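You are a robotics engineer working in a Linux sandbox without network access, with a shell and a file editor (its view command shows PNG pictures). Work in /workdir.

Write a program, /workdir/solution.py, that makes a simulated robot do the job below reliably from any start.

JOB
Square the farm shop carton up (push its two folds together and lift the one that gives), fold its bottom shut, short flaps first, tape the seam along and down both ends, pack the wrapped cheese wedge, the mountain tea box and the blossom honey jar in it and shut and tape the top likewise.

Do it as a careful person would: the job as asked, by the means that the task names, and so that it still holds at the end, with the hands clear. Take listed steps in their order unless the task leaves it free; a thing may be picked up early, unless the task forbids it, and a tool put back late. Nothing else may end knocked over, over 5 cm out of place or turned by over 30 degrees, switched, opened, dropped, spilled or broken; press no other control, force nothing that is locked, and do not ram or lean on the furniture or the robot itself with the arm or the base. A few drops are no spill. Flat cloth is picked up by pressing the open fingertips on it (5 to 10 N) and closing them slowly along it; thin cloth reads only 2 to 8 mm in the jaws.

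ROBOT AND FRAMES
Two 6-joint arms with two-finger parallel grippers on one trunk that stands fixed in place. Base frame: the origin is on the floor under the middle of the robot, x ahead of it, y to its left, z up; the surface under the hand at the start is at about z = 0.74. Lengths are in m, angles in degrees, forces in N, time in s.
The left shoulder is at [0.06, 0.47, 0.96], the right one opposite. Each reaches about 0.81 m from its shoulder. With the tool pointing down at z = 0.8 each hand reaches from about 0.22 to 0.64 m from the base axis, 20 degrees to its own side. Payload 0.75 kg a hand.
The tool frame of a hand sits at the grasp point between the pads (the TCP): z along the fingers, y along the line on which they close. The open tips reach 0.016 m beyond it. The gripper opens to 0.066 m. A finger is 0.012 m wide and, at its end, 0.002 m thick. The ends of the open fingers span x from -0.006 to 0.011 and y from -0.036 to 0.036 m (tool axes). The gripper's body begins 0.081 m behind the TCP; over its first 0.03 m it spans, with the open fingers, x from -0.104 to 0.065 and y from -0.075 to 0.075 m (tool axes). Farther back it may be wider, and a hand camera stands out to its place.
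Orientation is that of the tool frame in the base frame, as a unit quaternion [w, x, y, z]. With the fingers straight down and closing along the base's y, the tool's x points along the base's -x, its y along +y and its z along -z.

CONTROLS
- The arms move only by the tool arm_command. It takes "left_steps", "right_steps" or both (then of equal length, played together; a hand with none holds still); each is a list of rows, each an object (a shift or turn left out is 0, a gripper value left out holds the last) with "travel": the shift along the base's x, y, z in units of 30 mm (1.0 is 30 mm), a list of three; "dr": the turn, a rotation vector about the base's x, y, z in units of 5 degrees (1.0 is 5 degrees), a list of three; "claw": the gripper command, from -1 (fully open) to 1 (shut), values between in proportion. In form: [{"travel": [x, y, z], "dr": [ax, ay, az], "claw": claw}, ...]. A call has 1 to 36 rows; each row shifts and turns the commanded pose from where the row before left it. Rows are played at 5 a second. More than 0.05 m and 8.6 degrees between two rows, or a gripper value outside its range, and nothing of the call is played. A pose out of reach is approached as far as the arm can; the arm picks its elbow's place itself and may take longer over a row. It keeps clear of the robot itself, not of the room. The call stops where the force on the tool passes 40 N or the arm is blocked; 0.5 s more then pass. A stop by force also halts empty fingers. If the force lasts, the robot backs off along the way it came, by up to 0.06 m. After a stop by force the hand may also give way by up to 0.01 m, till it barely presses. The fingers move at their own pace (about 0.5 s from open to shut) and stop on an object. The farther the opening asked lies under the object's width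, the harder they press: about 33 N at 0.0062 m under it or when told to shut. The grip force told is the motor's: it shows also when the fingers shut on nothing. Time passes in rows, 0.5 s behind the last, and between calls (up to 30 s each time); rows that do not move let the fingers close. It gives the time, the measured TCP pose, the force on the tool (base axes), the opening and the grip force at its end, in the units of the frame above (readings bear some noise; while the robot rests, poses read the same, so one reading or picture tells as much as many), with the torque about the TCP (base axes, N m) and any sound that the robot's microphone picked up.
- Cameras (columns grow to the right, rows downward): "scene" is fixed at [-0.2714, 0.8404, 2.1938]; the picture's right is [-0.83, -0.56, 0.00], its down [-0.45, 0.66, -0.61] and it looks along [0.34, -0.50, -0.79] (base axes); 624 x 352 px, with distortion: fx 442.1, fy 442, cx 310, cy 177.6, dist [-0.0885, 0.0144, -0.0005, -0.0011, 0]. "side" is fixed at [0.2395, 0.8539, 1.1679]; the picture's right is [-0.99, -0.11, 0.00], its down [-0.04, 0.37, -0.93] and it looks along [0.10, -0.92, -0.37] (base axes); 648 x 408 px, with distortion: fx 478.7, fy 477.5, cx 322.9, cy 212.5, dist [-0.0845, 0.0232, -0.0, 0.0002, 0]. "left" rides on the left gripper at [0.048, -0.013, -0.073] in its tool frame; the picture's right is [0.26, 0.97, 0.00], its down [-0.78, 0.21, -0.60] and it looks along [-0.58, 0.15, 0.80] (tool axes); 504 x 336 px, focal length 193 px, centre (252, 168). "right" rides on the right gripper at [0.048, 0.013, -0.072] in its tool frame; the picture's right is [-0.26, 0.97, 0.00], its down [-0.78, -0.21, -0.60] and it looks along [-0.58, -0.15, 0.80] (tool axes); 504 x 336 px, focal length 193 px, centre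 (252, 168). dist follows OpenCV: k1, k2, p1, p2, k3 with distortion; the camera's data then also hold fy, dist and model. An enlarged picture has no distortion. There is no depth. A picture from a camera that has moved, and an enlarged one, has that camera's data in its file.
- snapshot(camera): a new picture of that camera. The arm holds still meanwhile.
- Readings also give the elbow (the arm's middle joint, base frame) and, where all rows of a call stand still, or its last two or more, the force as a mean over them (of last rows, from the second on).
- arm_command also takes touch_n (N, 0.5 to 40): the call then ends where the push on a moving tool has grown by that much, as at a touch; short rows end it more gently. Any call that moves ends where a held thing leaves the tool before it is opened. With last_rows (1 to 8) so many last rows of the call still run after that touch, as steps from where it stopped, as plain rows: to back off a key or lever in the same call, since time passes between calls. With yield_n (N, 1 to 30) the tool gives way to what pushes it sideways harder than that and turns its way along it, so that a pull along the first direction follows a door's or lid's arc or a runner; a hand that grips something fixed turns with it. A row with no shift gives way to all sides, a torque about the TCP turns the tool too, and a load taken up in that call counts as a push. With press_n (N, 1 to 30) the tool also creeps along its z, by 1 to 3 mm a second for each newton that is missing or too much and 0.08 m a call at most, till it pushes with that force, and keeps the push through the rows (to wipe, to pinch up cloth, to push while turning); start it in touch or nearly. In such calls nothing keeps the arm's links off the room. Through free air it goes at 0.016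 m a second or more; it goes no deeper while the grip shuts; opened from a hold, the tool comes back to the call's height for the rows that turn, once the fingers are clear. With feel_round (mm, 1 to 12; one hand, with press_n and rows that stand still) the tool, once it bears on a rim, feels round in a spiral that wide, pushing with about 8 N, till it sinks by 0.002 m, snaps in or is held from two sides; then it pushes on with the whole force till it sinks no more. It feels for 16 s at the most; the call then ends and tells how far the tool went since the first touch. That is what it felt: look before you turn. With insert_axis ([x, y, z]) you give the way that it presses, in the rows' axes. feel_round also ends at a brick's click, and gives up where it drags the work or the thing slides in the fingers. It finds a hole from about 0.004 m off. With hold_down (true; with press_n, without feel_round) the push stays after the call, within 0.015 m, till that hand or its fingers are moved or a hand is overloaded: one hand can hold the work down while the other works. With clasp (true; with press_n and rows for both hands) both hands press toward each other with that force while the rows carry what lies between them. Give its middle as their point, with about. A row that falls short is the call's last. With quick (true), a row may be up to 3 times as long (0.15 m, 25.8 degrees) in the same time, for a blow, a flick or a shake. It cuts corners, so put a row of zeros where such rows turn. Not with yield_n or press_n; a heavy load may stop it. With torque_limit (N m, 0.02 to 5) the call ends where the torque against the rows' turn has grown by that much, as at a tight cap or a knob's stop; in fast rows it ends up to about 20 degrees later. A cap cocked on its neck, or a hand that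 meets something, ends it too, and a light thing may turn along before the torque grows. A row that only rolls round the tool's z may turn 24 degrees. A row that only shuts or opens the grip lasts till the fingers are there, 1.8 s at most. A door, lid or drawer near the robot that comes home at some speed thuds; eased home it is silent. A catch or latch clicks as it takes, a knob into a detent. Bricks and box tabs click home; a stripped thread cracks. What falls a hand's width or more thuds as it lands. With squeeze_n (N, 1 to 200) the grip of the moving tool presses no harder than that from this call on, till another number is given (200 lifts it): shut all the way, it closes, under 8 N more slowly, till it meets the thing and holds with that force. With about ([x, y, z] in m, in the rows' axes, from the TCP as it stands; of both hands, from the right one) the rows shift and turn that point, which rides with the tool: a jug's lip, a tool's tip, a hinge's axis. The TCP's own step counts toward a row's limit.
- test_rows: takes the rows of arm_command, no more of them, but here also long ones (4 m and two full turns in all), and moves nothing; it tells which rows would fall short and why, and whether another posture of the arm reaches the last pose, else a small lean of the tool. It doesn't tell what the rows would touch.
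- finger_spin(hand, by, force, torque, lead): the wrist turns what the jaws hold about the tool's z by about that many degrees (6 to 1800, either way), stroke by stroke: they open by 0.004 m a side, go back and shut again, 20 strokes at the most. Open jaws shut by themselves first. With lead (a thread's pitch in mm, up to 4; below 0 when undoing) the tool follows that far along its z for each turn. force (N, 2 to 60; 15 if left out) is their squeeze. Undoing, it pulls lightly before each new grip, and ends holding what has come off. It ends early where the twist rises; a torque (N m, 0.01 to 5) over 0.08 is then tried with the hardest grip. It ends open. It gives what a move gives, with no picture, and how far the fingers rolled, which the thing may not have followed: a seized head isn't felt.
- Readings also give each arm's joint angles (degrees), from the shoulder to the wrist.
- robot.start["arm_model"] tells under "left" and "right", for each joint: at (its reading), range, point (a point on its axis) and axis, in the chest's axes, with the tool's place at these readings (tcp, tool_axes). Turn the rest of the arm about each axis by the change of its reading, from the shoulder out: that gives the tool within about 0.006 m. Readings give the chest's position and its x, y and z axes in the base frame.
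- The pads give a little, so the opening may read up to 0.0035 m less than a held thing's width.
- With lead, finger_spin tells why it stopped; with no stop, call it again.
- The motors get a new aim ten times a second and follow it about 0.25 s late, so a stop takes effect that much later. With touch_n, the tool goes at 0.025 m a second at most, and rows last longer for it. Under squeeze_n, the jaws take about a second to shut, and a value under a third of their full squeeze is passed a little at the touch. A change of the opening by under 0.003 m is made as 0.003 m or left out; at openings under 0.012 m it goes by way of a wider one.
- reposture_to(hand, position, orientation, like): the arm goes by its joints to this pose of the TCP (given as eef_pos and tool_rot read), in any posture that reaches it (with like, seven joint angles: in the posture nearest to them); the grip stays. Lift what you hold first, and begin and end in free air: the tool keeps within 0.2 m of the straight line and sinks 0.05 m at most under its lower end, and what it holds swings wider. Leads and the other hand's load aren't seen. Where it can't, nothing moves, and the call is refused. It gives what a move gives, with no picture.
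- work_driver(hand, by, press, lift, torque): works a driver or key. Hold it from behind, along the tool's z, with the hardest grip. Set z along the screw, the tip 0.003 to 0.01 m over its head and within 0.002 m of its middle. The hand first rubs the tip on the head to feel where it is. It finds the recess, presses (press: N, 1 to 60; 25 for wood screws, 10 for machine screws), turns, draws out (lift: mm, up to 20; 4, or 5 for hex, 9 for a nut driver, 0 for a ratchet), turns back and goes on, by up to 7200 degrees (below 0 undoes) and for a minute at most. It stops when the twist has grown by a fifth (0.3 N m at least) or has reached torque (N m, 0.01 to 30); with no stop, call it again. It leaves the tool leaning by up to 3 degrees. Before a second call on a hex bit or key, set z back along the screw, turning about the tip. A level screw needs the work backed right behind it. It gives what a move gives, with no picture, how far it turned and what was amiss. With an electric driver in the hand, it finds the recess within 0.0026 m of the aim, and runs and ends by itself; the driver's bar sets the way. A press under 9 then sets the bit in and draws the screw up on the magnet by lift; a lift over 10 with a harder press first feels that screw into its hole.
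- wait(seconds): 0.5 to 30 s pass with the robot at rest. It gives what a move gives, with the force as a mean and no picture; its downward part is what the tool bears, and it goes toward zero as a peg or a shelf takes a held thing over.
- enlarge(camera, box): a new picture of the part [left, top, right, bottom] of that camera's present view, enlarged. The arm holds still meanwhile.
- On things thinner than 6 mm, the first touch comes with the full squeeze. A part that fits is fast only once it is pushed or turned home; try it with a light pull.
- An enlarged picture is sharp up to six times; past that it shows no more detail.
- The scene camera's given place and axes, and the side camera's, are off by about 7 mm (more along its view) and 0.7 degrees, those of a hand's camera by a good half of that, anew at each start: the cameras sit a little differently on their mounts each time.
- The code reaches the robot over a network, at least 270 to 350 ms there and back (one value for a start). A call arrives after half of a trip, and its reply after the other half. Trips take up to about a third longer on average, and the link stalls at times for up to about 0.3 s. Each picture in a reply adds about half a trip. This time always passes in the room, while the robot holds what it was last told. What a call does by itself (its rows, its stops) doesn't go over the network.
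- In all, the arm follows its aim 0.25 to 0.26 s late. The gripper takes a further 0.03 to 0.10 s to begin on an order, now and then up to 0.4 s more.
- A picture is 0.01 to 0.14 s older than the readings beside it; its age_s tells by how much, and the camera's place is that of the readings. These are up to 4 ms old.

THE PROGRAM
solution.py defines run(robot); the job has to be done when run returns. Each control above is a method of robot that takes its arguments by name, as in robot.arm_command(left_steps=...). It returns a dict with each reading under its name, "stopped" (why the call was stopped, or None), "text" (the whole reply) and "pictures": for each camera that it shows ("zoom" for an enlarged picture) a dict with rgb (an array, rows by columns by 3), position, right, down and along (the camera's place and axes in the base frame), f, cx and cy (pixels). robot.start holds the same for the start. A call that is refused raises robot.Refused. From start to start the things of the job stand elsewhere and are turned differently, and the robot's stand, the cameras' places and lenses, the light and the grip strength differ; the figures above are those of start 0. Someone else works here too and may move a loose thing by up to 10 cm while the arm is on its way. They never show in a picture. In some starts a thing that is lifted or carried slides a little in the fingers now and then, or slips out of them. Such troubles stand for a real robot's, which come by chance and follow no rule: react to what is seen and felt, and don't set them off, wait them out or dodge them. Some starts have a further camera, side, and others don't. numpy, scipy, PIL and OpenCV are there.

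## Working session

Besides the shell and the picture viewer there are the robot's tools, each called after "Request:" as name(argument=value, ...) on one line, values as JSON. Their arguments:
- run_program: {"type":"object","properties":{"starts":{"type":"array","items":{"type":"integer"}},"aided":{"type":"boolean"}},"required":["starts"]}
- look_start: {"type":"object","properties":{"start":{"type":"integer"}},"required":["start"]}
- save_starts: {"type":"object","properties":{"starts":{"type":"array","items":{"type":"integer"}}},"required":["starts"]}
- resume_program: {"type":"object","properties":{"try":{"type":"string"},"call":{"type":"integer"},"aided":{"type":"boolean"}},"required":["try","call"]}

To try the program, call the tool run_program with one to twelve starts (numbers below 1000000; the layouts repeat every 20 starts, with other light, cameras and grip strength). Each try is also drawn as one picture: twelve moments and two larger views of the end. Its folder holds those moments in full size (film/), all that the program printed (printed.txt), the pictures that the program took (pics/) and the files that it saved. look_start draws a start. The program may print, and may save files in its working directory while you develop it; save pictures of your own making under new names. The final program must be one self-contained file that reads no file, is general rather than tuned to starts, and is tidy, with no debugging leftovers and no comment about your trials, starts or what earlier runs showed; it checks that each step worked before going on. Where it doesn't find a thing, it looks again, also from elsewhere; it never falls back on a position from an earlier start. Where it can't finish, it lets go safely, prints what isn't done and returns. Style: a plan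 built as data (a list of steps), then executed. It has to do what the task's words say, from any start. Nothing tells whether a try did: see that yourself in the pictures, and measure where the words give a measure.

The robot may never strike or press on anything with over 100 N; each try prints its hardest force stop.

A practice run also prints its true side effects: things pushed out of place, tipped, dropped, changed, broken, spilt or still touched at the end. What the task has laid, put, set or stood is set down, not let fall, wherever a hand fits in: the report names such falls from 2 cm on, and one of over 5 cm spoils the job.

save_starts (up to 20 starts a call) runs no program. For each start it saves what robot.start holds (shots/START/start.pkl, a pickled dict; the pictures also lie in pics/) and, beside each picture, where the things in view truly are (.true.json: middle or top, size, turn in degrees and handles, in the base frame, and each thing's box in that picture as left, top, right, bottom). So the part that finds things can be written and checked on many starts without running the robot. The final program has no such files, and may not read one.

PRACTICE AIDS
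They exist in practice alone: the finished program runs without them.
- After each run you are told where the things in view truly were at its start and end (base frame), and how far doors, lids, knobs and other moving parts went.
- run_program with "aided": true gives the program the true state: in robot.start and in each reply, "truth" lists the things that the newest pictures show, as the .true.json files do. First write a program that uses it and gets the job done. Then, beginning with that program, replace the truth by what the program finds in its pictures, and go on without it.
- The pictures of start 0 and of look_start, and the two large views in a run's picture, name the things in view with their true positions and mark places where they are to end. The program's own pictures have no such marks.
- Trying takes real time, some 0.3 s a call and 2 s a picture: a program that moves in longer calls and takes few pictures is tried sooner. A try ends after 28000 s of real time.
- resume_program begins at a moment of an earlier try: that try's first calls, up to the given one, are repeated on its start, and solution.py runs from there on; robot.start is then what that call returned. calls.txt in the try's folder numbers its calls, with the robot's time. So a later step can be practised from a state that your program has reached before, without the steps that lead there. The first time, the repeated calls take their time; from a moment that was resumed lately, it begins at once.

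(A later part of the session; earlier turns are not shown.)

```bash
cd /workdir; cat dev.py; echo ------; cat cal1.py; echo -----; cat cal2.py; echo ----; cat mos.py; ls runs | tail -20; ls shots/0; cat shots/0/pics/*scene*.true.json 2>/dev/null | head -80
```

```text
import pickle, cv2, numpy as np, json, glob
from scipy.spatial.transform import Rotation as Ro
from mos import mosaic
def load(s):
    d=pickle.load(open(f'shots/{s}/start.pkl','rb')); T={}
    for f in glob.glob(f'shots/{s}/pics/*.true.json'):
        for t in json.load(open(f))['things']: T[t['name']]=t
    return d,T
def loadpic(f):
    c=json.load(open(f[:-4]+'.json'))
    c={k:(np.array(v) if isinstance(v,list) else v) for k,v in c.items()}
    c['rgb']=cv2.imread(f)[:,:,::-1].copy(); return c
def proj(c,P):
    P=np.atleast_2d(P)-c['position']; X=P@np.array([c['right'],c['down'],c['along']]).T
    x=X[:,0]/X[:,2];y=X[:,1]/X[:,2]
    if 'dist' in c:
        k1,k2,p1,p2,k3=c['dist'];r=x*x+y*y;k=1+k1*r+k2*r*r+k3*r**3
        x,y=x*k+2*p1*x*y+p2*(r+2*x*x),y*k+p1*(r+2*y*y)+2*p2*x*y
    return np.c_[c['f']*x+c['cx'],c.get('fy',c['f'])*y+c['cy']]
def ray(c,uv):
    x=(uv[0]-c['cx'])/c['f'];y=(uv[1]-c['cy'])/c.get('fy',c['f'])
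    if 'dist' in c:
        x,y=cv2.undistortPoints(np.array([[[x,y]]],float),np.eye(3),np.array(c['dist'],float))[0,0]
    d=x*np.array(c['right'])+y*np.array(c['down'])+np.array(c['along']); return d/np.linalg.norm(d)
def hit(c,uv,z):
    d=ray(c,uv); return c['position']+d*(z-c['position'][2])/d[2]
def draw(im,c,P,col=(0,255,0),sc=1,closed=True):
    q=(proj(c,P)+0.5)*sc-0.5
    cv2.polylines(im,[np.int32(np.clip(q,-1e4,1e4)*16)],closed,col,1,cv2.LINE_AA,4)
------
import sys; sys.path.insert(0,'x')
from kin import *
from dev import *
from scipy.optimize import least_squares
from scipy.ndimage import map_coordinates
def warm(rgb):
    f=cv2.GaussianBlur(rgb.astype(np.float32),(0,0),0.6); return (f[...,0]-f[...,2])
def flat_edges(t):
    a=np.radians(t['yaw']); u=np.array([np.cos(a),np.sin(a),0]); v=np.array([-u[1],u[0],0]); o=np.array(t['centre']);o[2]=0
    P=lambda a,b,z:o+u*a+v*b+[0,0,z]
    return P
def fitpose(pic,P,dims=(-0.110,0.258,0.1265,0.1195)):
    u0,u1,hl,hs=dims
    rgb=pic['rgb'];W=warm(rgb); f=rgb.astype(np.float32); ch=(f[...,0]-f[...,2])/(f[...,0]+f[...,2]+10)
    hsv=cv2.cvtColor(rgb,cv2.COLOR_RGB2HSV)
    m=((ch>0.17)&(ch<0.5)&(hsv[...,0]>=10)&(hsv[...,0]<=20)).astype(np.float32); dark=cv2.dilate((f.max(2)<70).astype(np.uint8),np.ones((5,5)))>0
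    R0=np.array([pic['right'],pic['down'],pic['along']]).T
    def cam(x):
        R=rv(x[:3])@R0; c=dict(pic); c.update(position=pic['position']+x[3:6]/100,right=R[:,0],down=R[:,1],along=R[:,2]); return c
    S=[];N=[]
    def seg(A,B,n,out):
        for s in (np.arange(n)+0.5)/n: S.append(A+(B-A)*s); N.append(out)
    U=P(1,0,0)-P(0,0,0);V=P(0,1,0)-P(0,0,0)
    for s in (1,-1):
        seg(P(0.05,s*hl,0.7525),P(0.25,s*hl,0.7525),20,V*s)
        seg(P(u0,s*0.058,0.747),P(u0,s*0.115,0.747),7,-U); seg(P(u1-0.003,s*0.058,0.7525),P(u1-0.003,s*0.12,0.7525),7,U)
        seg(P(-0.10,s*hl,0.7435),P(0.03,s*hl,0.7435),12,V*s)
    S=np.array(S);N=np.array(N)
    def samp(im,q): return map_coordinates(im,[q[...,1],q[...,0]],order=1,mode='nearest')
    best=None; ms=cv2.GaussianBlur(m,(0,0),2)
    for a in np.arange(-10,10.1,1):
        for b in np.arange(-10,10.1,1):
            x=np.r_[R0@[a,b,0],0,0,0];c=cam(x)
            sc=(samp(ms,proj(c,S-N*0.015))-samp(ms,proj(c,S+N*0.015))).sum()
            if best is None or sc>best[0]: best=(sc,x)
    x=best[1]
    for r in (14,10,6,3,3):
        c=cam(x); q=proj(c,S); T=np.cross(N,[0,0,1]); t=proj(c,S+T*0.001)-q; n=np.c_[t[:,1],-t[:,0]]; n/=np.linalg.norm(n,axis=1)[:,None]
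        n*=np.sign(((proj(c,S+N*0.001)-q)*n).sum(1))[:,None]
        k=np.arange(-r-1,r+1.01,0.25); Q=q[:,None]+k[None,:,None]*n[:,None]
        pr=samp(W,Q); g=pr[:,:-8]-pr[:,8:]; kk=k[4:-4]; i=g.argmax(1); 
        wgt=np.clip(g-0.6*g.max(1)[:,None],0,None)*(np.abs(kk[None]-kk[i][:,None])<2); off=(wgt*kk).sum(1)/(wgt.sum(1)+1e-9)
        e=q+n*off[:,None]
        ok=(g.max(1)>12)&(e[:,0]>2)&(e[:,0]<501)&(e[:,1]>2)&(e[:,1]<333)&(samp(dark.astype(np.float32),e+n*1)<0.1)&(samp(m,e-n*3)>0.5)
        fun=lambda x:np.r_[((proj(cam(x),S)-e)*n).sum(1)[ok],x[3:]*0.1]
        sol=least_squares(fun,x,loss='soft_l1',f_scale=0.5 if r<7 else 2); x=sol.x
    res=sol.fun[:-3]
    return cam(x),x,np.median(np.abs(res)),ok,(S,n,e,ok),np.sqrt(np.diag(np.linalg.inv(sol.jac.T@sol.jac+1e-9*np.eye(6))))*0.5
if __name__=='__main__':
  np.set_printoptions(precision=2,suppress=True,linewidth=150)
  for s in (10,19,7):
    t,LOG=pickle.load(open(f'runs/004_start{s}/cal.pkl','rb')); P=flat_edges(t); ims=[]
    for L in LOG:
        c,x,r,ok,obs,sd=fitpose(L['pic'],P); L.update(cam=c,x=x,res=r,obs=obs,sd=sd)
        im=L['pic']['rgb'][:,:,::-1].copy()
        draw(im,c,[P(-0.11,0.1265,0.745),P(0.255,0.1265,0.7525),P(0.255,-0.1265,0.7525),P(-0.11,-0.1265,0.745)]); ims.append(im)
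    print(s,np.array([L['res'] for L in LOG]))
    pickle.dump((t,LOG),open(f'v/cal{s}.pkl','wb'))
    if s==10: mosaic(ims[::5],'v/a.png',5,380)
-----
import sys; sys.path.insert(0,'x')
from kin import *
from dev import *
from scipy.optimize import least_squares
np.set_printoptions(precision=2,suppress=True,linewidth=170)
def grav(h,q):
    p,R,O,A=fk(h,q,True); e=O[2];w=O[3]
    ms=[(0.8,(O[0]+e)/2+ (e-O[0])*0.2,2),(0.32,e+(w-e)*0.35,3),(0.41,e+(w-e)*0.8,4),(0.12,w+R[:,2]*0.04,5),(0.6,w+R[:,2]*0.11-R[:,0]*0.02,6)]
    return np.array([sum(A[j]@np.cross(c-O[j],[0,0,-9.81*m]) for m,c,k in ms if k>j) for j in range(6)])
for s in (10,19,7):
  t,LOG=pickle.load(open(f'v/cal{s}.pkl','rb'))
  for h in ('right','left'):
    Ls=[L for L in LOG if L['h']==h]
    for a,b in zip(Ls[:-1],Ls[1:]): b['dir']=np.sign(b['q']-a['q'])
    Ls=[L for L in Ls[1:] if L['obs'][3].sum()>45 and L['res']<0.4]
    for L in Ls: L['q']=ik(h,L['p'],L['R'],L['q']); L['g']=grav(h,L['q'])
    def cam(L,x,use):
        q=L['q']+x[:6]
        if 'g' in use: q=q+x[12:18]*L['g']
        if 'b' in use: q=q+x[18:24]*L['dir']
        if 's' in use: q=q+x[24:30]*np.tanh(L['g']/0.05)
        if 'k' in use: q=q+x[30:36]*(L['q']-np.array([30*(1 if h=='right' else -1),10,90,0,80,0]))/100
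        p,R=fk(h,q); c=dict(L['pic']); Rc=L['R'].T@np.array([c['right'],c['down'],c['along']]).T; pc=L['R'].T@(c['position']-L['p'])
        Rc=R@rv(x[6:9])@Rc
        c.update(position=p+R@(pc+x[9:12]/1000),right=Rc[:,0],down=Rc[:,1],along=Rc[:,2]); return c
    for use in ('','g','gb','gbs','gbk'):
        def fun(x):
            out=[]
            for L in Ls:
                S,n,e,ok=L['obs']; out.append(((proj(cam(L,x,use),S[ok][::3])-e[ok][::3])*n[ok][::3]).sum(1))
            return np.r_[np.concatenate(out),x*np.r_[[0.1]*6,[3]*3,[0.5]*3,[0.5]*24]]
        sol=least_squares(fun,np.zeros(36),loss='soft_l1',f_scale=0.7,max_nfev=15); x=sol.x
        print(s,h,len(Ls),use,'med %.2f rms %.2f'%(np.median(np.abs(sol.fun[:-36])),np.std(sol.fun[:-36])),'off',x[:6],'cam',x[6:12],*[(k,x[12+6*i:18+6*i]) for i,k in enumerate('gbsk') if k in use and use!='g'])
----
import cv2,numpy as np,sys,glob
def mosaic(files,out,cols=3,w=600,labels=None):
    ims=[]
    for i,f in enumerate(files):
        im=cv2.imread(f) if isinstance(f,str) else f
        im=cv2.resize(im,(w,int(im.shape[0]*w/im.shape[1])),interpolation=cv2.INTER_AREA if w<im.shape[1] else cv2.INTER_CUBIC)
        lab=labels[i] if labels else (f.split('/')[-1][:-4] if isinstance(f,str) else str(i))
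        cv2.putText(im,lab,(4,16),0,0.55,(255,255,255),3);cv2.putText(im,lab,(4,16),0,0.55,(0,0,200),1)
        ims.append(im)
    rows=[]
    for i in range(0,len(ims),cols):
        r=ims[i:i+cols];H=max(a.shape[0] for a in r)
        r=[cv2.copyMakeBorder(a,0,H-a.shape[0],0,0,0) for a in r]
        while len(r)<min(cols,len(ims)): r.append(np.zeros_like(r[0]))
        rows.append(np.hstack(r))
    cv2.imwrite(out,np.vstack(rows))
if __name__=='__main__':
    mosaic(sys.argv[3:],'v/a.png',int(sys.argv[1]),int(sys.argv[2]))
028_start10
029_start10
030_start10
031_start10
032_start10
033_start10
034_start10
035_start10
036_start10
037_start10
038_start10
039_start10
040_start10
041_start10
042_start10
043_start10
044_start10
045_start10
046_start10
047_start10
pics
start.pkl
{"time_s": 0.0, "things": [{"name": "farm shop carton", "centre": [0.41, -0.09, 0.742], "size": [0.22, 0.101, 0.004], "yaw": -112.0, "tilt": 0, "foot_top_z": [0.74, 0.743]}, {"name": "wrapped cheese wedge", "centre": [0.308, 0.318, 0.76], "size": [0.12, 0.052, 0.04], "yaw": -118.0, "tilt": 0, "foot_top_z": [0.74, 0.78], "box": [233, 244, 263, 268]}, {"name": "farm shop carton inside", "top": [0.369, -0.073, 0.818], "size": [0.208, 0.138], "yaw": -112.0}, {"name": "mountain tea box", "centre": [0.448, 0.152, 0.76], "size": [0.11, 0.052, 0.04], "yaw": 60.0, "tilt": 0, "foot_top_z": [0.74, 0.78], "box": [232, 195, 251, 216]}, {"name": "blossom honey jar", "centre": [0.26, 0.132, 0.771], "size": [0.052, 0.052, 0.062], "yaw": -87.0, "tilt": 0, "foot_top_z": [0.74, 0.802], "box": [285, 212, 298, 230]}, {"name": "farm shop carton back bottom flap", "centre": [0.272, -0.195, 0.751], "handles": [[0.231, -0.217, 0.751]], "moves": "turns", "axis": [-0.37, -0.93, 0.0], "pivot": [0.307, -0.21, 0.751], "now": 0.0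, "shut_open": [90.0, 0.0], "box": [307, 151, 357, 185]}, {"name": "farm shop carton front bottom flap", "centre": [0.328, -0.056, 0.742], "handles": [[0.314, -0.012, 0.742]], "moves": "turns", "axis": [0.37, 0.93, 0.0], "pivot": [0.363, -0.071, 0.742], "now": 0.0, "shut_open": [90.0, 0.0], "box": [276, 174, 330, 203]}, {"name": "farm shop carton back wall", "centre": [0.354, -0.229, 0.751], "moves": "turns", "axis": [-0.93, 0.37, 0.0], "pivot": [0.313, -0.331, 0.749], "now": 178.0, "shut_open": [90.0, 0.0], "box": [293, 136, 348, 173]}, {"name": "farm shop carton left bottom flap", "centre": [0.345, -0.025, 0.748], "handles": [[0.308, -0.036, 0.749]], "moves": "turns", "axis": [-0.37, -0.93, 0.03], "pivot": [0.38, -0.039, 0.748], "now": 0.0, "shut_open": [90.0, 0.0], "box": [275, 173, 315, 202]}, {"name": "farm shop carton left wall", "centre": [0.423, -0.057, 0.748], "moves": "turns", "axis": [-0.93, 0.37, 0.0], "pivot": [0.395, -0.127, 0.749], "now": 2.0, "shut_open": [90.0, 0.0], "box": [263, 158, 306, 190]}, {"name": "farm shop carton back top flap", "centre": [0.436, -0.262, 0.751], "handles": [[0.464, -0.273, 0.751]], "moves": "turns", "axis": [0.37, 0.93, 0.0], "pivot": [0.401, -0.247, 0.751], "now": 0.0, "shut_open": [90.0, 0.0], "box": [284, 127, 333, 157]}, {"name": "farm shop carton front top flap", "centre": [0.493, -0.123, 0.742], "handles": [[0.52, -0.134, 0.742]], "moves": "turns", "axis": [-0.37, -0.93, 0.0], "pivot": [0.457, -0.108, 0.742], "now": 0.0, "shut_open": [90.0, 0.0]}, {"name": "farm shop carton left top flap", "centre": [0.502, -0.089, 0.748], "handles": [[0.53, -0.1, 0.748]], "moves": "turns", "axis": [0.37, 0.93, -0.03], "pivot": [0.467, -0.074, 0.748], "now": 0.0, "shut_open": [90.0, 0.0], "box": [258, 147, 293, 174]}, {"name": "leaflet",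 "centre": [0.66, -0.177, 0.873], "size": [0.42, 0.193, 0.265], "yaw": -91.0, "tilt": 0, "foot_top_z": [0.74, 1.005], "box": [206, 58, 299, 172]}, {"name": "red tape gun", "centre": [0.365, -0.506, 0.769], "size": [0.307, 0.125, 0.058], "yaw": 28.0, "tilt": 0, "foot_top_z": [0.74, 0.798], "handles": [[0.291, -0.565, 0.769]], "box": [322, 100, 385, 125]}]}
```

```bash
cd /workdir/x; for f in e9 e10 e11 e13 e17; do echo "=== $f"; cat $f.py; done
```

```text
=== e9
def run(robot):
    b=boot(robot,10); b.view('s',cams=('scene',)); c=cpos(b); x0=c[0]; yl=c[1]+0.11; yr=yl-0.37
    RL=frame(dirv(-90,24),x=[0,-1,0]); ol=(0.008,0,0.016)
    RR=frame(dirv(90,12),y=[0,1,0]); o=(0.0025,-0.033,0.016)
    b.go(right=tip([x0,yr-0.02,0.80],RR,o),left=tip([x0,yl+0.006,0.86],frame(dirv(-90,10),x=[-1,0,0]),ol))
    b.go(left=[tip([x0,yl+0.006,0.82],RL,ol),tip([x0,yl+0.006,0.76],RL,ol)],right=tip([x0,yr-0.01,0.76],RR,o),hold=1)
    b.go(left=tip([x0,yl+0.006,0.75],RL,ol),right=tip([x0,yr-0.01,0.748],RR,o),v=0.005,hold=1)
    b.go(left=tip([x0,yl+0.006,0.7405],RL,ol),right=tip([x0,yr-0.01,0.748],RR,o),v=0.005,free='r')
    for d in (0.016,0.022,0.03,0.04):
        b.go(right=tip([x0,yr+d,0.748],RR,o),v=0.006,hold=1,free='')
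        b.go(right=tip([x0,yr+d,0.77],RR,o),v=0.005,hold=1,free=''); b.view('l%d'%(d*1000),cams=('right',))
        if ang(b)>4: break
        b.go(right=tip([x0,yr+d,0.748],RR,o),v=0.005,hold=1,free='')
    else: return
    yh=cpos(b)[1]-0.11
    def at(a):
        r=np.radians(a); dy=np.interp(a,[10,30,60,90,130],[d-0.008,0.008,0.004,-0.003,-0.012]); dz=np.interp(a,[10,45],[0,-0.012])
        return tip([x0,yh-0.15*np.cos(r)+dy,0.743+0.15*np.sin(r)+dz],RR,o)
    for seg in ((20,30,40),(50,60),(70,80)): b.go(right=[at(a) for a in seg],v=0.01,free=''); b.state('')
    b.go(left=[tip([x0,yl+0.012,0.755],RL,ol),tip([x0,yl+0.14,0.82],RL,ol)],free=''); b.view('80',[x0,0,0.82],cams=('scene','side'))
    for seg in ((90,100),(110,120),(125,130)): b.go(right=[at(a) for a in seg],v=0.01,hold=1,free=''); b.state('')
    b.view('130',[x0,0,0.82],cams=('scene','side'))
    for seg in ((120,110),(100,90)): b.go(right=[at(a) for a in seg],v=0.01,hold=1,free=''); b.state('')
    p,R=at(90); b.go(right=(p+[0,-0.01,0.012],R),v=0.005,hold=2,free=''); b.state('')
    b.go(right=(p+[0,-0.04,0.06],R),v=0.005,hold=2,free=''); b.view('free',[x0,0,0.82],cams=('scene','side'))
    b.r=b.rb.wait(seconds=10); cfit(b)
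=== e10
def run(robot):
    b=boot(robot,10); wall(b); x0=0.378; yl=0.105; d=0.04
    RL=frame(dirv(-90,24),x=[0,-1,0]); ol=(0.008,0,0.016)
    RR=frame(dirv(90,12),y=[0,1,0]); o=(0.0025,-0.033,0.016)
    yh=-0.004-0.11
    def at(a):
        r=np.radians(a); dy=np.interp(a,[10,30,60,90,130],[d-0.012,0.008,0.004,-0.003,-0.012]); dz=np.interp(a,[10,45],[0,-0.012])
        return tip([x0,yh-0.15*np.cos(r)+dy,0.743+0.15*np.sin(r)+dz],RR,o)
    for seg in ((20,30,40),(50,60),(70,80)): b.go(right=[at(a) for a in seg],v=0.01,free=''); wall(b)
    b.view('80',[x0,0,0.82],cams=('scene','side'))
    b.go(left=[tip([x0,yl+0.012,0.755],RL,ol),tip([x0,yl+0.14,0.82],RL,ol)],free=''); wall(b)
    for seg in ((90,100),(110,120),(125,130)): b.go(right=[at(a) for a in seg],v=0.01,hold=1,free=''); wall(b)
    b.view('130',[x0,0,0.82],cams=('scene','side'))
    for seg in ((120,110),(100,90)): b.go(right=[at(a) for a in seg],v=0.01,hold=1,free=''); wall(b)
    p,R=at(90); b.go(right=(p+[0,-0.01,0.012],R),v=0.005,hold=2,free=''); wall(b)
    b.go(right=(p+[0,-0.04,0.06],R),v=0.005,hold=2,free=''); b.view('free',[x0,0,0.82],cams=('scene','side'))
    b.r=b.rb.wait(seconds=10); cfit(b)
=== e11
def run(robot):
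    b=boot(robot,10); x0=0.378; Rn=np.c_[[0,1,0],[0,0,1.],[1,0,0]]; b.mem['dry']=(A([0.381,-0.04,0.818]),Rn,90)
    p,R=b.goal('right')
    b.go(right=(p+[0,0.008,-0.011],R),v=0.005,hold=2,free=''); wall(b)
    b.go(right=[(p+[0,-0.04,0.03],R),(p+[0,-0.08,0.06],R),(p+[0,-0.1,0.1],R)],v=0.008,hold=2,free=''); c,R,th=cfit(b)
    a=np.degrees(np.arctan2(R[1,2],R[0,2])); R0=Rz(a)@Rn; off=(0,0.016,-0.02)
    W=clasp_both(c,R0,0.113+0.05,0,off)
    b.go(left=(W['left'][0]+[0,0.03,0.06],W['left'][1]),right=(W['right'][0]+[0,-0.05,0.12],W['right'][1]))
    both(b,[W,clasp_both(c,R0,0.113+0.012,0,off)],hold=2); both(b,[clasp_both(c,R0,0.113+0.005,0,off)],v=0.005,hold=1)
    half=0.113-0.009
    both(b,[clasp_both(c,R0,half,0,off)],v=0.004,hold=2,free=''); b.view('clasp',c,cams=('scene','side')); cfit(b)
    c1=A([0.39,-0.05,0.91])
    both(b,[clasp_both(c+[0,0,0.03],R0,half,0,off),clasp_both(c1,Rn,half,0,off)],v=0.015,free=''); cfit(b)
    both(b,[clasp_both(c1,Ry(k)@Rn,half,0,off) for k in range(10,91,10)],w=6,free=''); cfit(b); R1=Ry(90)@Rn; b.view('air',c1,cams=('scene','side'))
    c3=A([0.39,-0.05,0.8665])
    both(b,[clasp_both(c3,R1,half,0,off)],v=0.005,hold=2,free=''); cfit(b)
    both(b,[clasp_both(c3,R1,0.113+0.01,0,off)],v=0.005,free=''); both(b,[clasp_both(c3+[0,0,0.03],R1,0.113+0.06,10,off)],v=0.015)
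    b.mem['dry']=(c3,R1,90); c,R,th=cfit(b); b.view('stood',c3,cams=('scene','side'))
    b.go(left=([0.33,0.2,1.03],DOWN),right=([0.33,-0.27,1.03],DOWN))
=== e13
def run(robot):
    b=boot(robot,10); b.mem['dry']=(A([0.393,-0.055,0.8665]),np.c_[[0.05,1,0],[1,-0.05,0.],[0,0,-1]],90); c,R,th=cfit(b); zh=0.9135
    X=unit([R[0,0],R[1,0],0]); a=np.degrees(np.arctan2(X[1],X[0]))
    def at(u,z,t): return {h:tip([*(c+X*s*(0.113-u))[:2],zh+z],lean(a+(180 if s>0 else 0),t,a-90)) for h,s in(('left',1),('right',-1))}
    W=at(-0.04,0.08,30); b.go(left=(*W['left'],0.0),right=(*W['right'],0.0)); both(b,[at(-0.012,0.06,30)],hold=2)
    for u,z,t in((0.0,0.06,30),(0.012,0.058,30),(0.03,0.052,30),(0.05,0.025,25),(0.052,0.003,20),(0.048,-0.012,18),(0.043,-0.024,15)):
        both(b,[at(u,z,t)],v=0.006,hold=1,free=''); cfit(b)
    b.view('in',c+[0,0,0.04],cams=('scene','side'))
    both(b,[at(0.05,0.0,20)],v=0.008,free=''); cfit(b)
    both(b,[at(0.045,0.04,25),at(0.02,0.09,30)],v=0.01); cfit(b)
    b.r=b.rb.wait(seconds=10); cfit(b); b.view('short',c+[0,0,0.04],cams=('scene','side'))
=== e17
def run(robot):
    b=boot(robot,10); b.mem['dry']=(A([0.393,-0.055,0.8665]),np.c_[[0.05,1,0],[1,-0.05,0.],[0,0,-1]],90); c,R,th=cfit(b)
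    X=unit([R[0,0],R[1,0],0]); a=np.degrees(np.arctan2(X[1],X[0])); zh=0.9135
    def at(u,z,t): return {h:tip([*(c+X*s*(0.113-u))[:2],zh+z],lean(a+(180 if s>0 else 0),t,a-90)) for h,s in(('left',1),('right',-1))}
    b.verbose=False; IN=[at(0.05,0.003,20),at(0.043,-0.024,15),at(0.03,-0.038,8)]; OUT=IN[::-1][1:]+[at(0.045,0.03,20)]
    for k in range(2): b.r=b.rb.wait(seconds=30)
    flaps(b,'in'); both(b,OUT,v=0.015); flaps(b,'80s')
    for k in range(4): both(b,IN+OUT,v=0.015,free='')
    flaps(b,'4x')
    both(b,IN+[at(0.02,-0.04,0),at(0.014,-0.04,-6)],v=0.01,hold=2,free=''); flaps(b,'in'); b.r=b.rb.wait(seconds=20); flaps(b,'in')
    both(b,[at(0.03,-0.036,6),at(0.043,-0.024,15),at(0.05,0.0,20),at(0.045,0.04,25),at(0.02,0.09,30)],v=0.015); c,R,th=cfit(b); b.verbose=True
    b.go(left=([0.33,0.2,1.05],DOWN,0.04))
    a=np.degrees(np.arctan2(R[1,0],R[0,0]))-90; p0=c+Rz(a)@[-0.0765,0,0]; p0[2]=0.938; c1=A([0.37,-0.03,0.938]); p1=c1+[0,-0.0765,0]
    R0=Rz(a-90)@DOWN
    b.go(right=[([0.35,-0.15,1.05],lean(55,10,-20),0.04),(p0+[0,0,0.09],lean(55,10,a-90)),(p0+[0,0,0.06],R0),(p0,R0)],hold=2); b.grip('right',0,squeeze_n=15); b.grip('right',0); cfit(b)
    cc=A([c[0],c[1],0.938])
    b.go(right=[(cc+(c1-cc)*k+Rz(a+(90-a)*k)@[-0.0765,0,0],Rz((a-90)*(1-k))@DOWN) for k in np.arange(1,10)/9],w=5,hold=2); cfit(b)
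    b.grip('right',0.03,squeeze_n=200); b.go(right=(p1+[0,0,0.09],lean(50,12,0)))
    b.mem['dry']=(A([0.37,-0.03,0.8665]),np.c_[[-1,0,0],[0,1,0.],[0,0,-1]],90); c,R,th=cfit(b); F=cframe(c,R); at=long_way(c,F,0.9175)
    W=at(0,0.06,0.06,35,35); up=A([0,0.04,0.04]); dn=A([0,-0.04,0.04])
    b.go(left=[([0.33,0.17,1.04],lean(-90,15,-90)),(W['left'][0]+up,W['left'][1])],right=[([0.37,-0.18,1.04],lean(90,20,45),0.0),(W['right'][0]+dn,W['right'][1])])
    both(b,[at(-10,0.062,0.062,35,35)],hold=2)
    for L in ([at(10,0.062,0.062,35,35),at(25,0.064,0.064,35,35)],[at(45,0.062,0.06,35,35)],[at(60,0.058,0.055,35,38)],[at(75,0.056,0.05,33,40,-0.02,0.02,10)],[at(90,0.055,0.05,25,40,-0.045,0.045,20)]):
        both(b,L,v=0.006,w=4,hold=1,free=''); cfit(b)
        if abs(b.F('left')[1]-b.F('right')[1])>42: return
    b.view('both',c+[0,0,0.04],cams=('scene','side'))
    both(b,[at(90,0.055,0.05,12,40,-0.06,0.06,25,-0.002),at(90,0.055,0.05,0,40,-0.07,0.06,30,-0.004)],v=0.006,w=4,hold=1,free=''); cfit(b)
    W=at(90,0.055,0.05,0,40,-0.07,0.06,30,0.06); b.go(right=[W['right'],([0.36,-0.3,1.02],DOWN,0.066)]); cfit(b)
    b.view('hold',c+[0,0,0.04],cams=('scene','side','left'))
```

```bash
cd /workdir/x; for f in e26 e28 e29 e30 e31 e32 e33 e34 e35; do echo "=== $f"; cat $f.py; done
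```

```text
=== e26
def run(robot):
    b=boot(robot,10); T=[-1,0,0]; b.load['right']=(0.2,A([0.04,0,0.05])); y=-0.044; xw=0.4835; xn=0.2555; zt=0.9185; b.at['right']=b.mem['r']
    V=lambda tag,x,cams=('scene',): (inhand(b),cfit(b),b.view(tag,[x,y,0.90],0.12,cams=cams))
    W=lambda x,z,psi,F=(0,0,0):(*gunat(b,[x,y,z],T,psi),None,F)
    p,R=b.goal('left'); b.go(left=[(p+[0,0,0.04],R),(p+[0,0.15,0.07],R),([0.42,0.14,1.0],lean(-70,30,-135))],v=0.015,free='')
    b.go(right=[W(0.38,zt+0.012,66,(0,0,-7)),W(0.29,zt+0.012,40,(0,0,-7))],v=0.006,w=3,hold=1,free=''); V('near',0.33)
    R=lean(-70,35,-160); b.go(left=[tip([0.45,-0.03,zt+0.05],R),(*tip([0.45,-0.03,zt+0.01],R),0.03)],hold=2); b.go(left=(*tip([0.45,-0.03,zt],R),None,(0,0,-14)),v=0.003,hold=2,free='')
    b.go(right=[W(xn+0.005,zt+0.012,25,(0,0,-6)),W(xn-0.008,zt+0.008,15,(4,0,-4)),W(xn-0.012,zt-0.004,10,(6,0,0))],v=0.004,w=3,hold=1,free=''); V('edge',xn,('scene','side'))
    b.go(right=[W(xn-0.012,zt-0.045,10,(6,0,0))],v=0.004,w=3,hold=1,free=''); V('wall',xn,('scene','side'))
    for psi in (30,45,55):
        b.go(right=[W(xn-0.012,zt-0.045,psi,(2,0,0))],v=0.004,w=3,hold=1,free=''); b.say(b.r['text'].split('chest axes')[-1][60:],b.r.get('sound')); V('cut%d'%psi,xn,('side',))
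    b.go(right=[W(xn-0.04,zt-0.03,50),W(xn-0.04,zt+0.05,50)],v=0.006,w=3,hold=1,free=''); V('away',xn,('scene','side'))
=== e28
def run(robot):
    b=boot(robot,10); T=[-1,0,0]; y=-0.042; xw=0.4835; xn=0.2555; zt=0.9185; b.at['right']=b.mem['r']
    V=lambda tag,x,cams=('scene',): (b.say('   mean',b.r.get('right_mean force')),inhand(b))
    W=lambda x,z,psi,F=(0,0,0):(*gunat(b,[x,y,z],T,psi),None,F)
    b.go(right=[W(xn-0.005,zt+0.012,33,(0,0,-6)),W(xn-0.022,zt+0.005,28),W(xn-0.02,zt-0.018,15)],v=0.004,w=3,hold=4,free=''); V('edge',xn)
    for f in (0,4,8,12,16): b.go(right=[W(xn-0.012,zt-0.018,15,(f,0,0))],v=0.004,w=3,hold=4,free=''); V('wall',xn)
    for z in (0.03,0.04,0.05,0.06): b.go(right=[W(xn-0.012,zt-z,15,(16,0,0))],v=0.004,w=3,hold=4,free=''); V('wall',xn)
    for psi in (35,45,50,55): b.go(right=[W(xn-0.012,zt-0.06,psi,(3,0,0))],v=0.004,w=3,hold=1,free='')
    b.go(right=[W(xn-0.04,zt-0.03,50),W(xn-0.04,zt+0.05,50)],v=0.01,w=3,hold=1,free='')
    b.go(right=jline(b,'right',gunat(b,[0.33,-0.3,0.98],T,60)),free='')
    p,R=b.goal('left'); b.go(left=[(p+[0,0,0.06],R),([0.3,0.05,1.03],lean(-70,20,-80)),([0.19,-0.02,0.96],lean(-40,20,0),0.066)],hold=2); b.view('end',None,cams=('left',))
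=== e29
def run(robot):
    b=boot(robot,10); T=[-1,0,0]; b.load['right']=(0.2,A([0.04,0,0.05])); y=-0.047; xw=0.4835; xn=0.2565; zt=0.9185; b.at['right']=b.mem['r']
    V=lambda tag,x,cams=('scene',): (inhand(b),b.view(tag,[x,y,0.90],0.1,cams=cams))
    def W(x,z,psi,F=(0,0,0),d=0):
        p,R=gunat(b,[x,y,z],T,psi); return p,rv([0,d,0])@R,None,F
    p,R=b.goal('left'); b.go(left=(p+[0,0,-0.006],R),v=0.004,hold=1,free='')
    b.go(right=W(xw+0.012,0.878,78),v=0.004,hold=2); inhand(b); G,r=b.mem['G'],b.mem['r']
    for d in (0,4,8,12,16):
        b.mem['G'],b.mem['r']=G,r; b.go(right=W(xw+0.012,0.878,78,(-6,0,0),d),v=0.003,w=1,hold=4,free=''); b.say('  d',d,b.r['right_mean force'],b.r['left_mean force']); h='rip' in b.r['text'].split('chest axes')[-1]; inhand(b)
        if h: break
    V('wall',xw); b.mem['G'],b.mem['r']=G,r; d+=2
    for z in (0.89,0.9,0.91): b.mem['G'],b.mem['r']=G,r; b.go(right=W(xw+0.012,z,78,(-6,0,0),d),v=0.003,w=1,hold=2,free=''); inhand(b)
    b.go(right=W(xw+0.012,0.92,76,(-2,0,0)),v=0.003,w=1,hold=2,free=''); V('up',xw)
    b.go(right=[W(xw+0.008,0.931,74),W(xw-0.005,0.931,72,(0,0,-8)),W(xw-0.09,0.93,66,(0,0,-9))],v=0.004,hold=1,free=''); V('mid',xw-0.05)
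=== e30
def putgun(b,c,yaw):
    G=Rz(yaw); p=A([*c,0])+G@[-0.045,-0.0175,0]; p[2]=0.7605; R=G@Rz(180)@DOWN
    b.go(right=jline(b,'right',(p+[0.05,0,0.25],R)),w=8,v=0.04,hold=1,free='')
    b.go(right=[(p+[0.04,0,0.15],R),(p+[0,0,0.05],R)],v=0.015,hold=1,free=''); b.load['right']=None
    b.go(right=(p,R),v=0.008,hold=2,free=''); b.grip('right',0.066)
    b.go(right=[(p+[0,0,0.1],R),(p+[0.03,0.05,0.2],Rz(-90)@DOWN)]); b.tr(b.rb.snapshot(camera='right')); b.say(b.T['red tape gun'])
def flipw(c,gam,roll,half,tilt,sg=-1):
    F=Rz(gam); out={}
    for h,s in(('left',1),('right',-1)):
        Rt=F@Ry(sg*(roll-(15 if h=='right' else 0)))@frame([0,-s,0],x=[0,0,1])@Ry(tilt)
        n=-s*F[:,1]; out[h]=tip(A(c)-n*half,Rt,touchpt(Rt,n))
    return out
def run(robot):
    b=boot(robot,10); b.mem['dry']=(A([0.369,-0.039,0.8665]),np.c_[[-1,0,0],[0,1,0.],[0,0,-1]],90)
    b.go(left=[([0.25,0.1,1.05],lean(-40,20,0)),([0.36,0.25,1.0],DOWN)])
    putgun(b,[0.394,-0.536],10); c,R,th=cfit(b); F=cframe(c,R); g0=np.degrees(np.arctan2(F[1,0],F[0,0])); c[2]=0.8665
    W=flipw(c+[0,0,0.05],g0,0,0.078+0.05,-20)
    b.go(left=jline(b,'left',W['left']),right=jline(b,'right',(W['right'][0]+[0,0,0.05],W['right'][1])),w=8,v=0.04)
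    both(b,[flipw(c,g0,0,0.078+0.03,-15),flipw(c,g0,0,0.078+0.01,-15)],hold=2); both(b,[flipw(c,g0,0,0.078+0.004,-15)],v=0.005,hold=1); half=0.078-0.009
    both(b,[flipw(c,g0,0,half,-15)],v=0.004,hold=2,free=''); b.view('clasp',c,cams=('scene',)); cfit(b)
    c1=A([0.37,-0.05,0.93])
    both(b,[flipw(c+[0,0,0.03],g0,0,half,-10),flipw(c1,g0,0,half,0)],v=0.015,free=''); cfit(b)
    both(b,[flipw(c1,g0,k,half,0) for k in range(10,91,10)],w=6,free=''); cfit(b); b.view('air',c1,cams=('scene',))
    both(b,[flipw(c1,g0,k,half,0) for k in range(100,181,10)],w=6,free=''); cfit(b)
    c2=A([0.36,-0.06,0.7945])
    both(b,[flipw(c2+[0,0,0.06],-20,180,half,15),flipw(c2+[0,0,0.02],-20,180,half,15)],v=0.015,w=4,free=''); cfit(b)
    both(b,[flipw(c2,-20,180,half,15)],v=0.005,hold=2,free=''); cfit(b)
    both(b,[flipw(c2,-20,180,0.09,15)],v=0.005,free=''); both(b,[flipw(c2+[0,0,0.03],-20,180,0.12,20),flipw(c2+[0,0,0.12],-20,150,0.13,10)],v=0.02)
    cfit(b); b.view('stood',c2,cams=('scene','side'))
=== e31
def flipw(c,gam,roll,half,tilt,sg=-1):
    F=Rz(gam); out={}
    for h,s in(('left',1),('right',-1)):
        Rt=F@Ry(sg*(roll-(15 if h=='right' else 0)))@frame([0,-s,0],x=[0,0,1])@Ry(tilt)
        n=-s*F[:,1]; out[h]=tip(A(c)-n*half,Rt,touchpt(Rt,n))
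    return out
def longat(c,F,zh):
    X,Y,Z=F.T; o=A([c[0],c[1],zh])
    def at(beta,r,t,face=1):
        s,k=np.sin(np.radians(beta)),np.cos(np.radians(beta)); out={}
        for h,sg in(('left',1),('right',-1)):
            R=F@Rx(-sg*t)@Rz(90*sg)@DOWN
            out[h]=tip(o+sg*Y*(0.0765-r*s+face*0.007*k)+Z*(r*k+face*0.002*s),R,(0.0025,0,0.016))
        return out
    return at
def run(robot):
    b=boot(robot,10); b.mem['end']='top'; b.mem['dry']=(A([0.36,-0.015,0.7925]),Rz(-18),90); half=0.069
    c2=A([0.355,-0.012,0.7945])
    both(b,[flipw(A([0.36,-0.06,0.81]),-20,180,half,15),flipw(c2+[0,0,0.015],-17,180,half,15),flipw(c2,-17,180,half,15)],v=0.008,hold=2,free='')
    both(b,[flipw(c2,-17,180,0.09,15)],v=0.005,free=''); both(b,[flipw(c2+[0,0,0.03],-17,180,0.12,20),flipw(c2+[0,0,0.16],-17,160,0.13,10)],v=0.02)
    c,R,th=cfit(b); F=cframe(c,R); at=longat(c,F,0.8435)
    W=at(0,0.11,15); b.go(left=jline(b,'left',W['left']),right=jline(b,'right',W['right']),w=8,v=0.04)
    both(b,[at(10,0.10,15,-1),at(15,0.06,15,-1)],hold=2)
    for L in ([-10],[-30],[-50,-65],[-75]):
        both(b,[at(k,0.055,15,-1) for k in L],v=0.006,hold=1,free=''); cfit(b)
    b.view('out',c+[0,0,0.04],cams=('scene',))
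    both(b,[at(k,0.055,15,-1) for k in (-50,-30,-5)],v=0.01,free=''); both(b,[at(-5,0.12,15,-1)]); cfit(b); b.view('splay',c+[0,0,0.04],cams=('scene','side'))
    b.go(left=[([0.38,0.25,1.0],lean(0,10,30)),([0.41,0.368,0.9],lean(0,18,0))],right=([0.3,-0.3,1.03],DOWN),hold=2); b.view('goods',None,cams=('left',))
=== e32
def pack(b,c,F,p,yaw,h,u,roll,w):
    R=Rz(yaw)@Ry(-18)@DOWN; p=A([*p,0.74+h]); up=A([0,0,1.])
    b.go(left=[(p+up*0.2,R,0.066),(p+up*0.07,R),(p+up*0.035,R)],hold=2); b.go(left=(p,R),v=0.012,hold=1); b.grip('left',0.0,squeeze_n=15); b.grip('left',0.0)
    R2=F@Ry(-roll)@Rx(-18)@Rz(-90)@DOWN; a=np.radians(roll); q=A([c[0],c[1],0.7485+h*np.cos(a)+0.026*abs(np.sin(a))])+F@[u,0,0]
    b.go(left=[(p+up*0.03,R),(p+up*0.2,R),(q+up*0.19+F@[-u/2,0.02,0],R2),(q+up*0.17+F@[-u/2,0,0],R2)],hold=2)
    b.go(left=[(q+up*0.08+F@[-u/4,0,0],R2),(q+up*0.02,R2)],v=0.012,hold=1); b.go(left=(q,R2),v=0.005,hold=1,free=''); cfit(b); b.view('in',c+[0,0,0.04],cams=('scene',))
    b.grip('left',0.066,squeeze_n=200); b.go(left=[(q-R2[:,2]*0.02+up*0.015,R2),(q+up*0.08+F@[-u/2,0,0],R2),(q+up*0.18+F@[-u/2,0.02,0],R2)],v=0.015); b.tr(b.rb.snapshot(camera='left'))
    b.say([(k,F.T@(A(t['centre'])-c),t['yaw'],t['tilt']) for k,t in b.T.items() if k.split()[-1] in('wedge','box','jar')])
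def run(robot):
    b=boot(robot,10); b.mem['dry']=(A([0.353,-0.018,0.7925]),Rz(-18),90); c,R,th=cfit(b); F=cframe(c,R)
    pack(b,c,F,[0.447,0.368],0,0.03,0.052,20,0.04)
    pack(b,c,F,[0.58,0.296],9,0.03,-0.052,-20,0.05)
    pack(b,c,F,[0.30,0.38],-40,0.05,0,0,0.05); cfit(b); b.view('packed',c+[0,0,0.04],cams=('left','scene'))
=== e33
def run(robot):
    b=boot(robot,10); b.mem['dry']=(A([0.357,-0.005,0.7925]),Rz(-17),90); c,R,th=cfit(b); F=cframe(c,R); X,Y,Z=F.T; o=A([c[0],c[1],0.8395])
    def at(u,z,t,k=0): return {h:tip(o+X*s*(0.113-u)+Z*z,F@Rx(s*t)@Ry(s*k)@Rz(0 if s>0 else 180)@DOWN,(0.0025,0,0.016)) for h,s in(('left',-1),('right',1))}
    W=at(-0.025,0.11,30); b.go(left=[(*w,0.0) for w in jline(b,'left',W['left'])],right=[(*w,0.0) for w in jline(b,'right',W['right'])],w=8,v=0.04); both(b,[at(-0.018,0.06,28)],hold=2)
    for u,z,t in((0.01,0.058,25),(0.03,0.052,22),(0.05,0.025,18),(0.052,0.003,14),(0.046,-0.018,10)):
        both(b,[at(u,z,t)],v=0.006,hold=1,free=''); cfit(b)
    b.view('in',c+[0,0,0.04],cams=('scene',))
    both(b,[at(0.05,0.0,14),at(0.045,0.04,20),at(0.02,0.1,28)],v=0.01); c,R,th=cfit(b); F=cframe(c,R); X,Y,Z=F.T; o=A([c[0],c[1],0.8435])
    RH=F@Rz(90)@DOWN; H=lambda z,t=0:tip(o+Y*0.035+Z*z,F@Rx(-t)@Rz(90)@DOWN,(0.0025,0,0.016))
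    def right(beta,r,t):
        s,k=np.sin(np.radians(beta)),np.cos(np.radians(beta)); return tip(o-Y*(0.0765-r*s+0.007*k)+Z*(r*k+0.002*s),F@Rx(t)@Rz(90)@DOWN,(0.0025,0,0.016))
    P=right(-45,0.075,40)
    b.go(left=[(*w,0.066) for w in jline(b,'left',H(0.09,12))],right=[(*w,0.04) for w in jline(b,'right',(P[0]+Z*0.07-Y*0.02,P[1]))],w=8,v=0.04)
    b.go(left=H(0.03,5),right=right(-48,0.06,40),hold=2); b.go(left=H(-0.033),v=0.006,hold=1,free=''); cfit(b); b.view('hold',c+[0,0,0.04],cams=('scene',))
    for L in ([(-30,0.06,40),(-10,0.06,38)],[(10,0.062,35)],[(30,0.062,35)],[(50,0.06,35)],[(70,0.058,35)],[(90,0.055,35)]):
        b.go(right=[right(*k) for k in L],v=0.006,hold=1,free=''); cfit(b)
    b.view('first',c+[0,0,0.04],cams=('scene','side'))
=== e34
def run(robot):
    b=boot(robot,10); b.mem['dry']=(A([0.357,-0.005,0.7925]),Rz(-17),90); c,R,th=cfit(b); F=cframe(c,R); X,Y,Z=F.T; o=A([c[0],c[1],0.8395])
    def at(u,z,t,k=0): return {h:tip(o+X*s*(0.113-u)+Z*z,F@Rx(s*t)@Ry(s*k)@Rz(0 if s>0 else 180)@DOWN,(0.0025,0,0.016)) for h,s in(('left',-1),('right',1))}
    for u,z,t in((0.04,-0.03,8),(0.032,-0.036,6),(0.028,-0.039,6)):
        both(b,[at(u,z,t)],v=0.006,hold=1,free=''); b.mem['end']='top'; flaps(b)
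    b.r=b.rb.wait(seconds=15); flaps(b)
    both(b,[at(0.043,-0.024,10),at(0.05,0.0,14),at(0.045,0.04,20),at(0.02,0.1,28)],v=0.01); c,R,th=cfit(b); F=cframe(c,R); X,Y,Z=F.T; o=A([c[0],c[1],0.8435])
    RH=F@Rz(90)@DOWN; H=lambda z,t=0:tip(o+Y*0.035+Z*z,F@Rx(-t)@Rz(90)@DOWN,(0.0025,0,0.016))
    def right(beta,r,t):
        s,k=np.sin(np.radians(beta)),np.cos(np.radians(beta)); return tip(o-Y*(0.0765-r*s+0.007*k)+Z*(r*k+0.002*s),F@Rx(t)@Rz(90)@DOWN,(0.0025,0,0.016))
    P=right(-45,0.075,40)
    b.go(left=[(*w,0.066) for w in jline(b,'left',H(0.09,12))],right=[(*w,0.04) for w in jline(b,'right',(P[0]+Z*0.07-Y*0.02,P[1]))],w=8,v=0.04)
    b.go(left=H(0.03,5),right=right(-48,0.06,40),hold=2); b.go(left=H(-0.033),v=0.006,hold=1,free=''); cfit(b); b.view('hold',c+[0,0,0.04],cams=('scene',))
    for L in ([(-30,0.06,40),(-10,0.06,38)],[(10,0.062,35)],[(30,0.062,35)],[(50,0.06,35)],[(70,0.058,35)],[(90,0.055,35)]):
        b.go(right=[right(*k) for k in L],v=0.006,hold=1,free=''); cfit(b)
    b.view('first',c+[0,0,0.04],cams=('scene','side'))
=== e35
def run(robot):
    b=boot(robot,10)
    def st(tag):
        b.tr(b.rb.snapshot(camera='scene')); b.tr(b.rb.snapshot(camera='side')); b.say('#',tag,[(k[:8],t['centre'],t['yaw'],t['tilt']) for k,t in b.T.items() if k in('farm shop carton','mountain tea box')])
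    b.go(left=([0.4,0.3,0.95],DOWN)); st('0'); c=cpos(b)+[0,-0.075,0]; c[2]=0.7525
    W=lambda p,a,dz:tip(A(p)+[0,0,dz],Rz(a)@DOWN,(0.0025,0,0.016))
    b.go(right=[(*W(c,0,0.1),0.066),W(c,0,0.02)],hold=2); b.go(right=W(c,0,-0.014),v=0.005,hold=2,free=''); st('press')
    b.go(right=W(c+[0,-0.1,0],0,-0.014),v=0.01,hold=1,free=''); st('-y')
    b.go(right=W(c+[0,-0.1,0],25,-0.014),w=4,hold=1,free=''); st('rot')
    b.go(right=W(c,0,-0.014),v=0.01,w=4,hold=1,free=''); st('back')
    b.go(right=W(c,0,0.1))
    R=lean(-20,38,-20); t=A([0.58,0.296,0.78]); W=lambda d:(*tip(t+d,R,(0.008,0,0.016)),0.02)
    b.go(left=[W([0,0,0.08]),W([0,0,0.015])],hold=2); b.go(left=W([0,0,-0.02]),v=0.005,hold=2,free=''); st('press')
    b.go(left=W([-0.08,0.02,-0.02]),v=0.008,hold=1,free=''); st('drag'); b.go(left=W([-0.08,0.02,0.08])); st('up')
```

```bash
cd /workdir; python3 mos.py 2 760 shots/0/pics/000_scene.png shots/0/pics/000_side.png shots/0/pics/000_left.png shots/0/pics/000_right.png; ls shots/0/pics
```

```text
000_left.json
000_left.png
000_left.true.json
000_right.json
000_right.png
000_right.true.json
000_scene.json
000_scene.png
000_scene.true.json
000_side.json
000_side.png
000_side.true.json
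```

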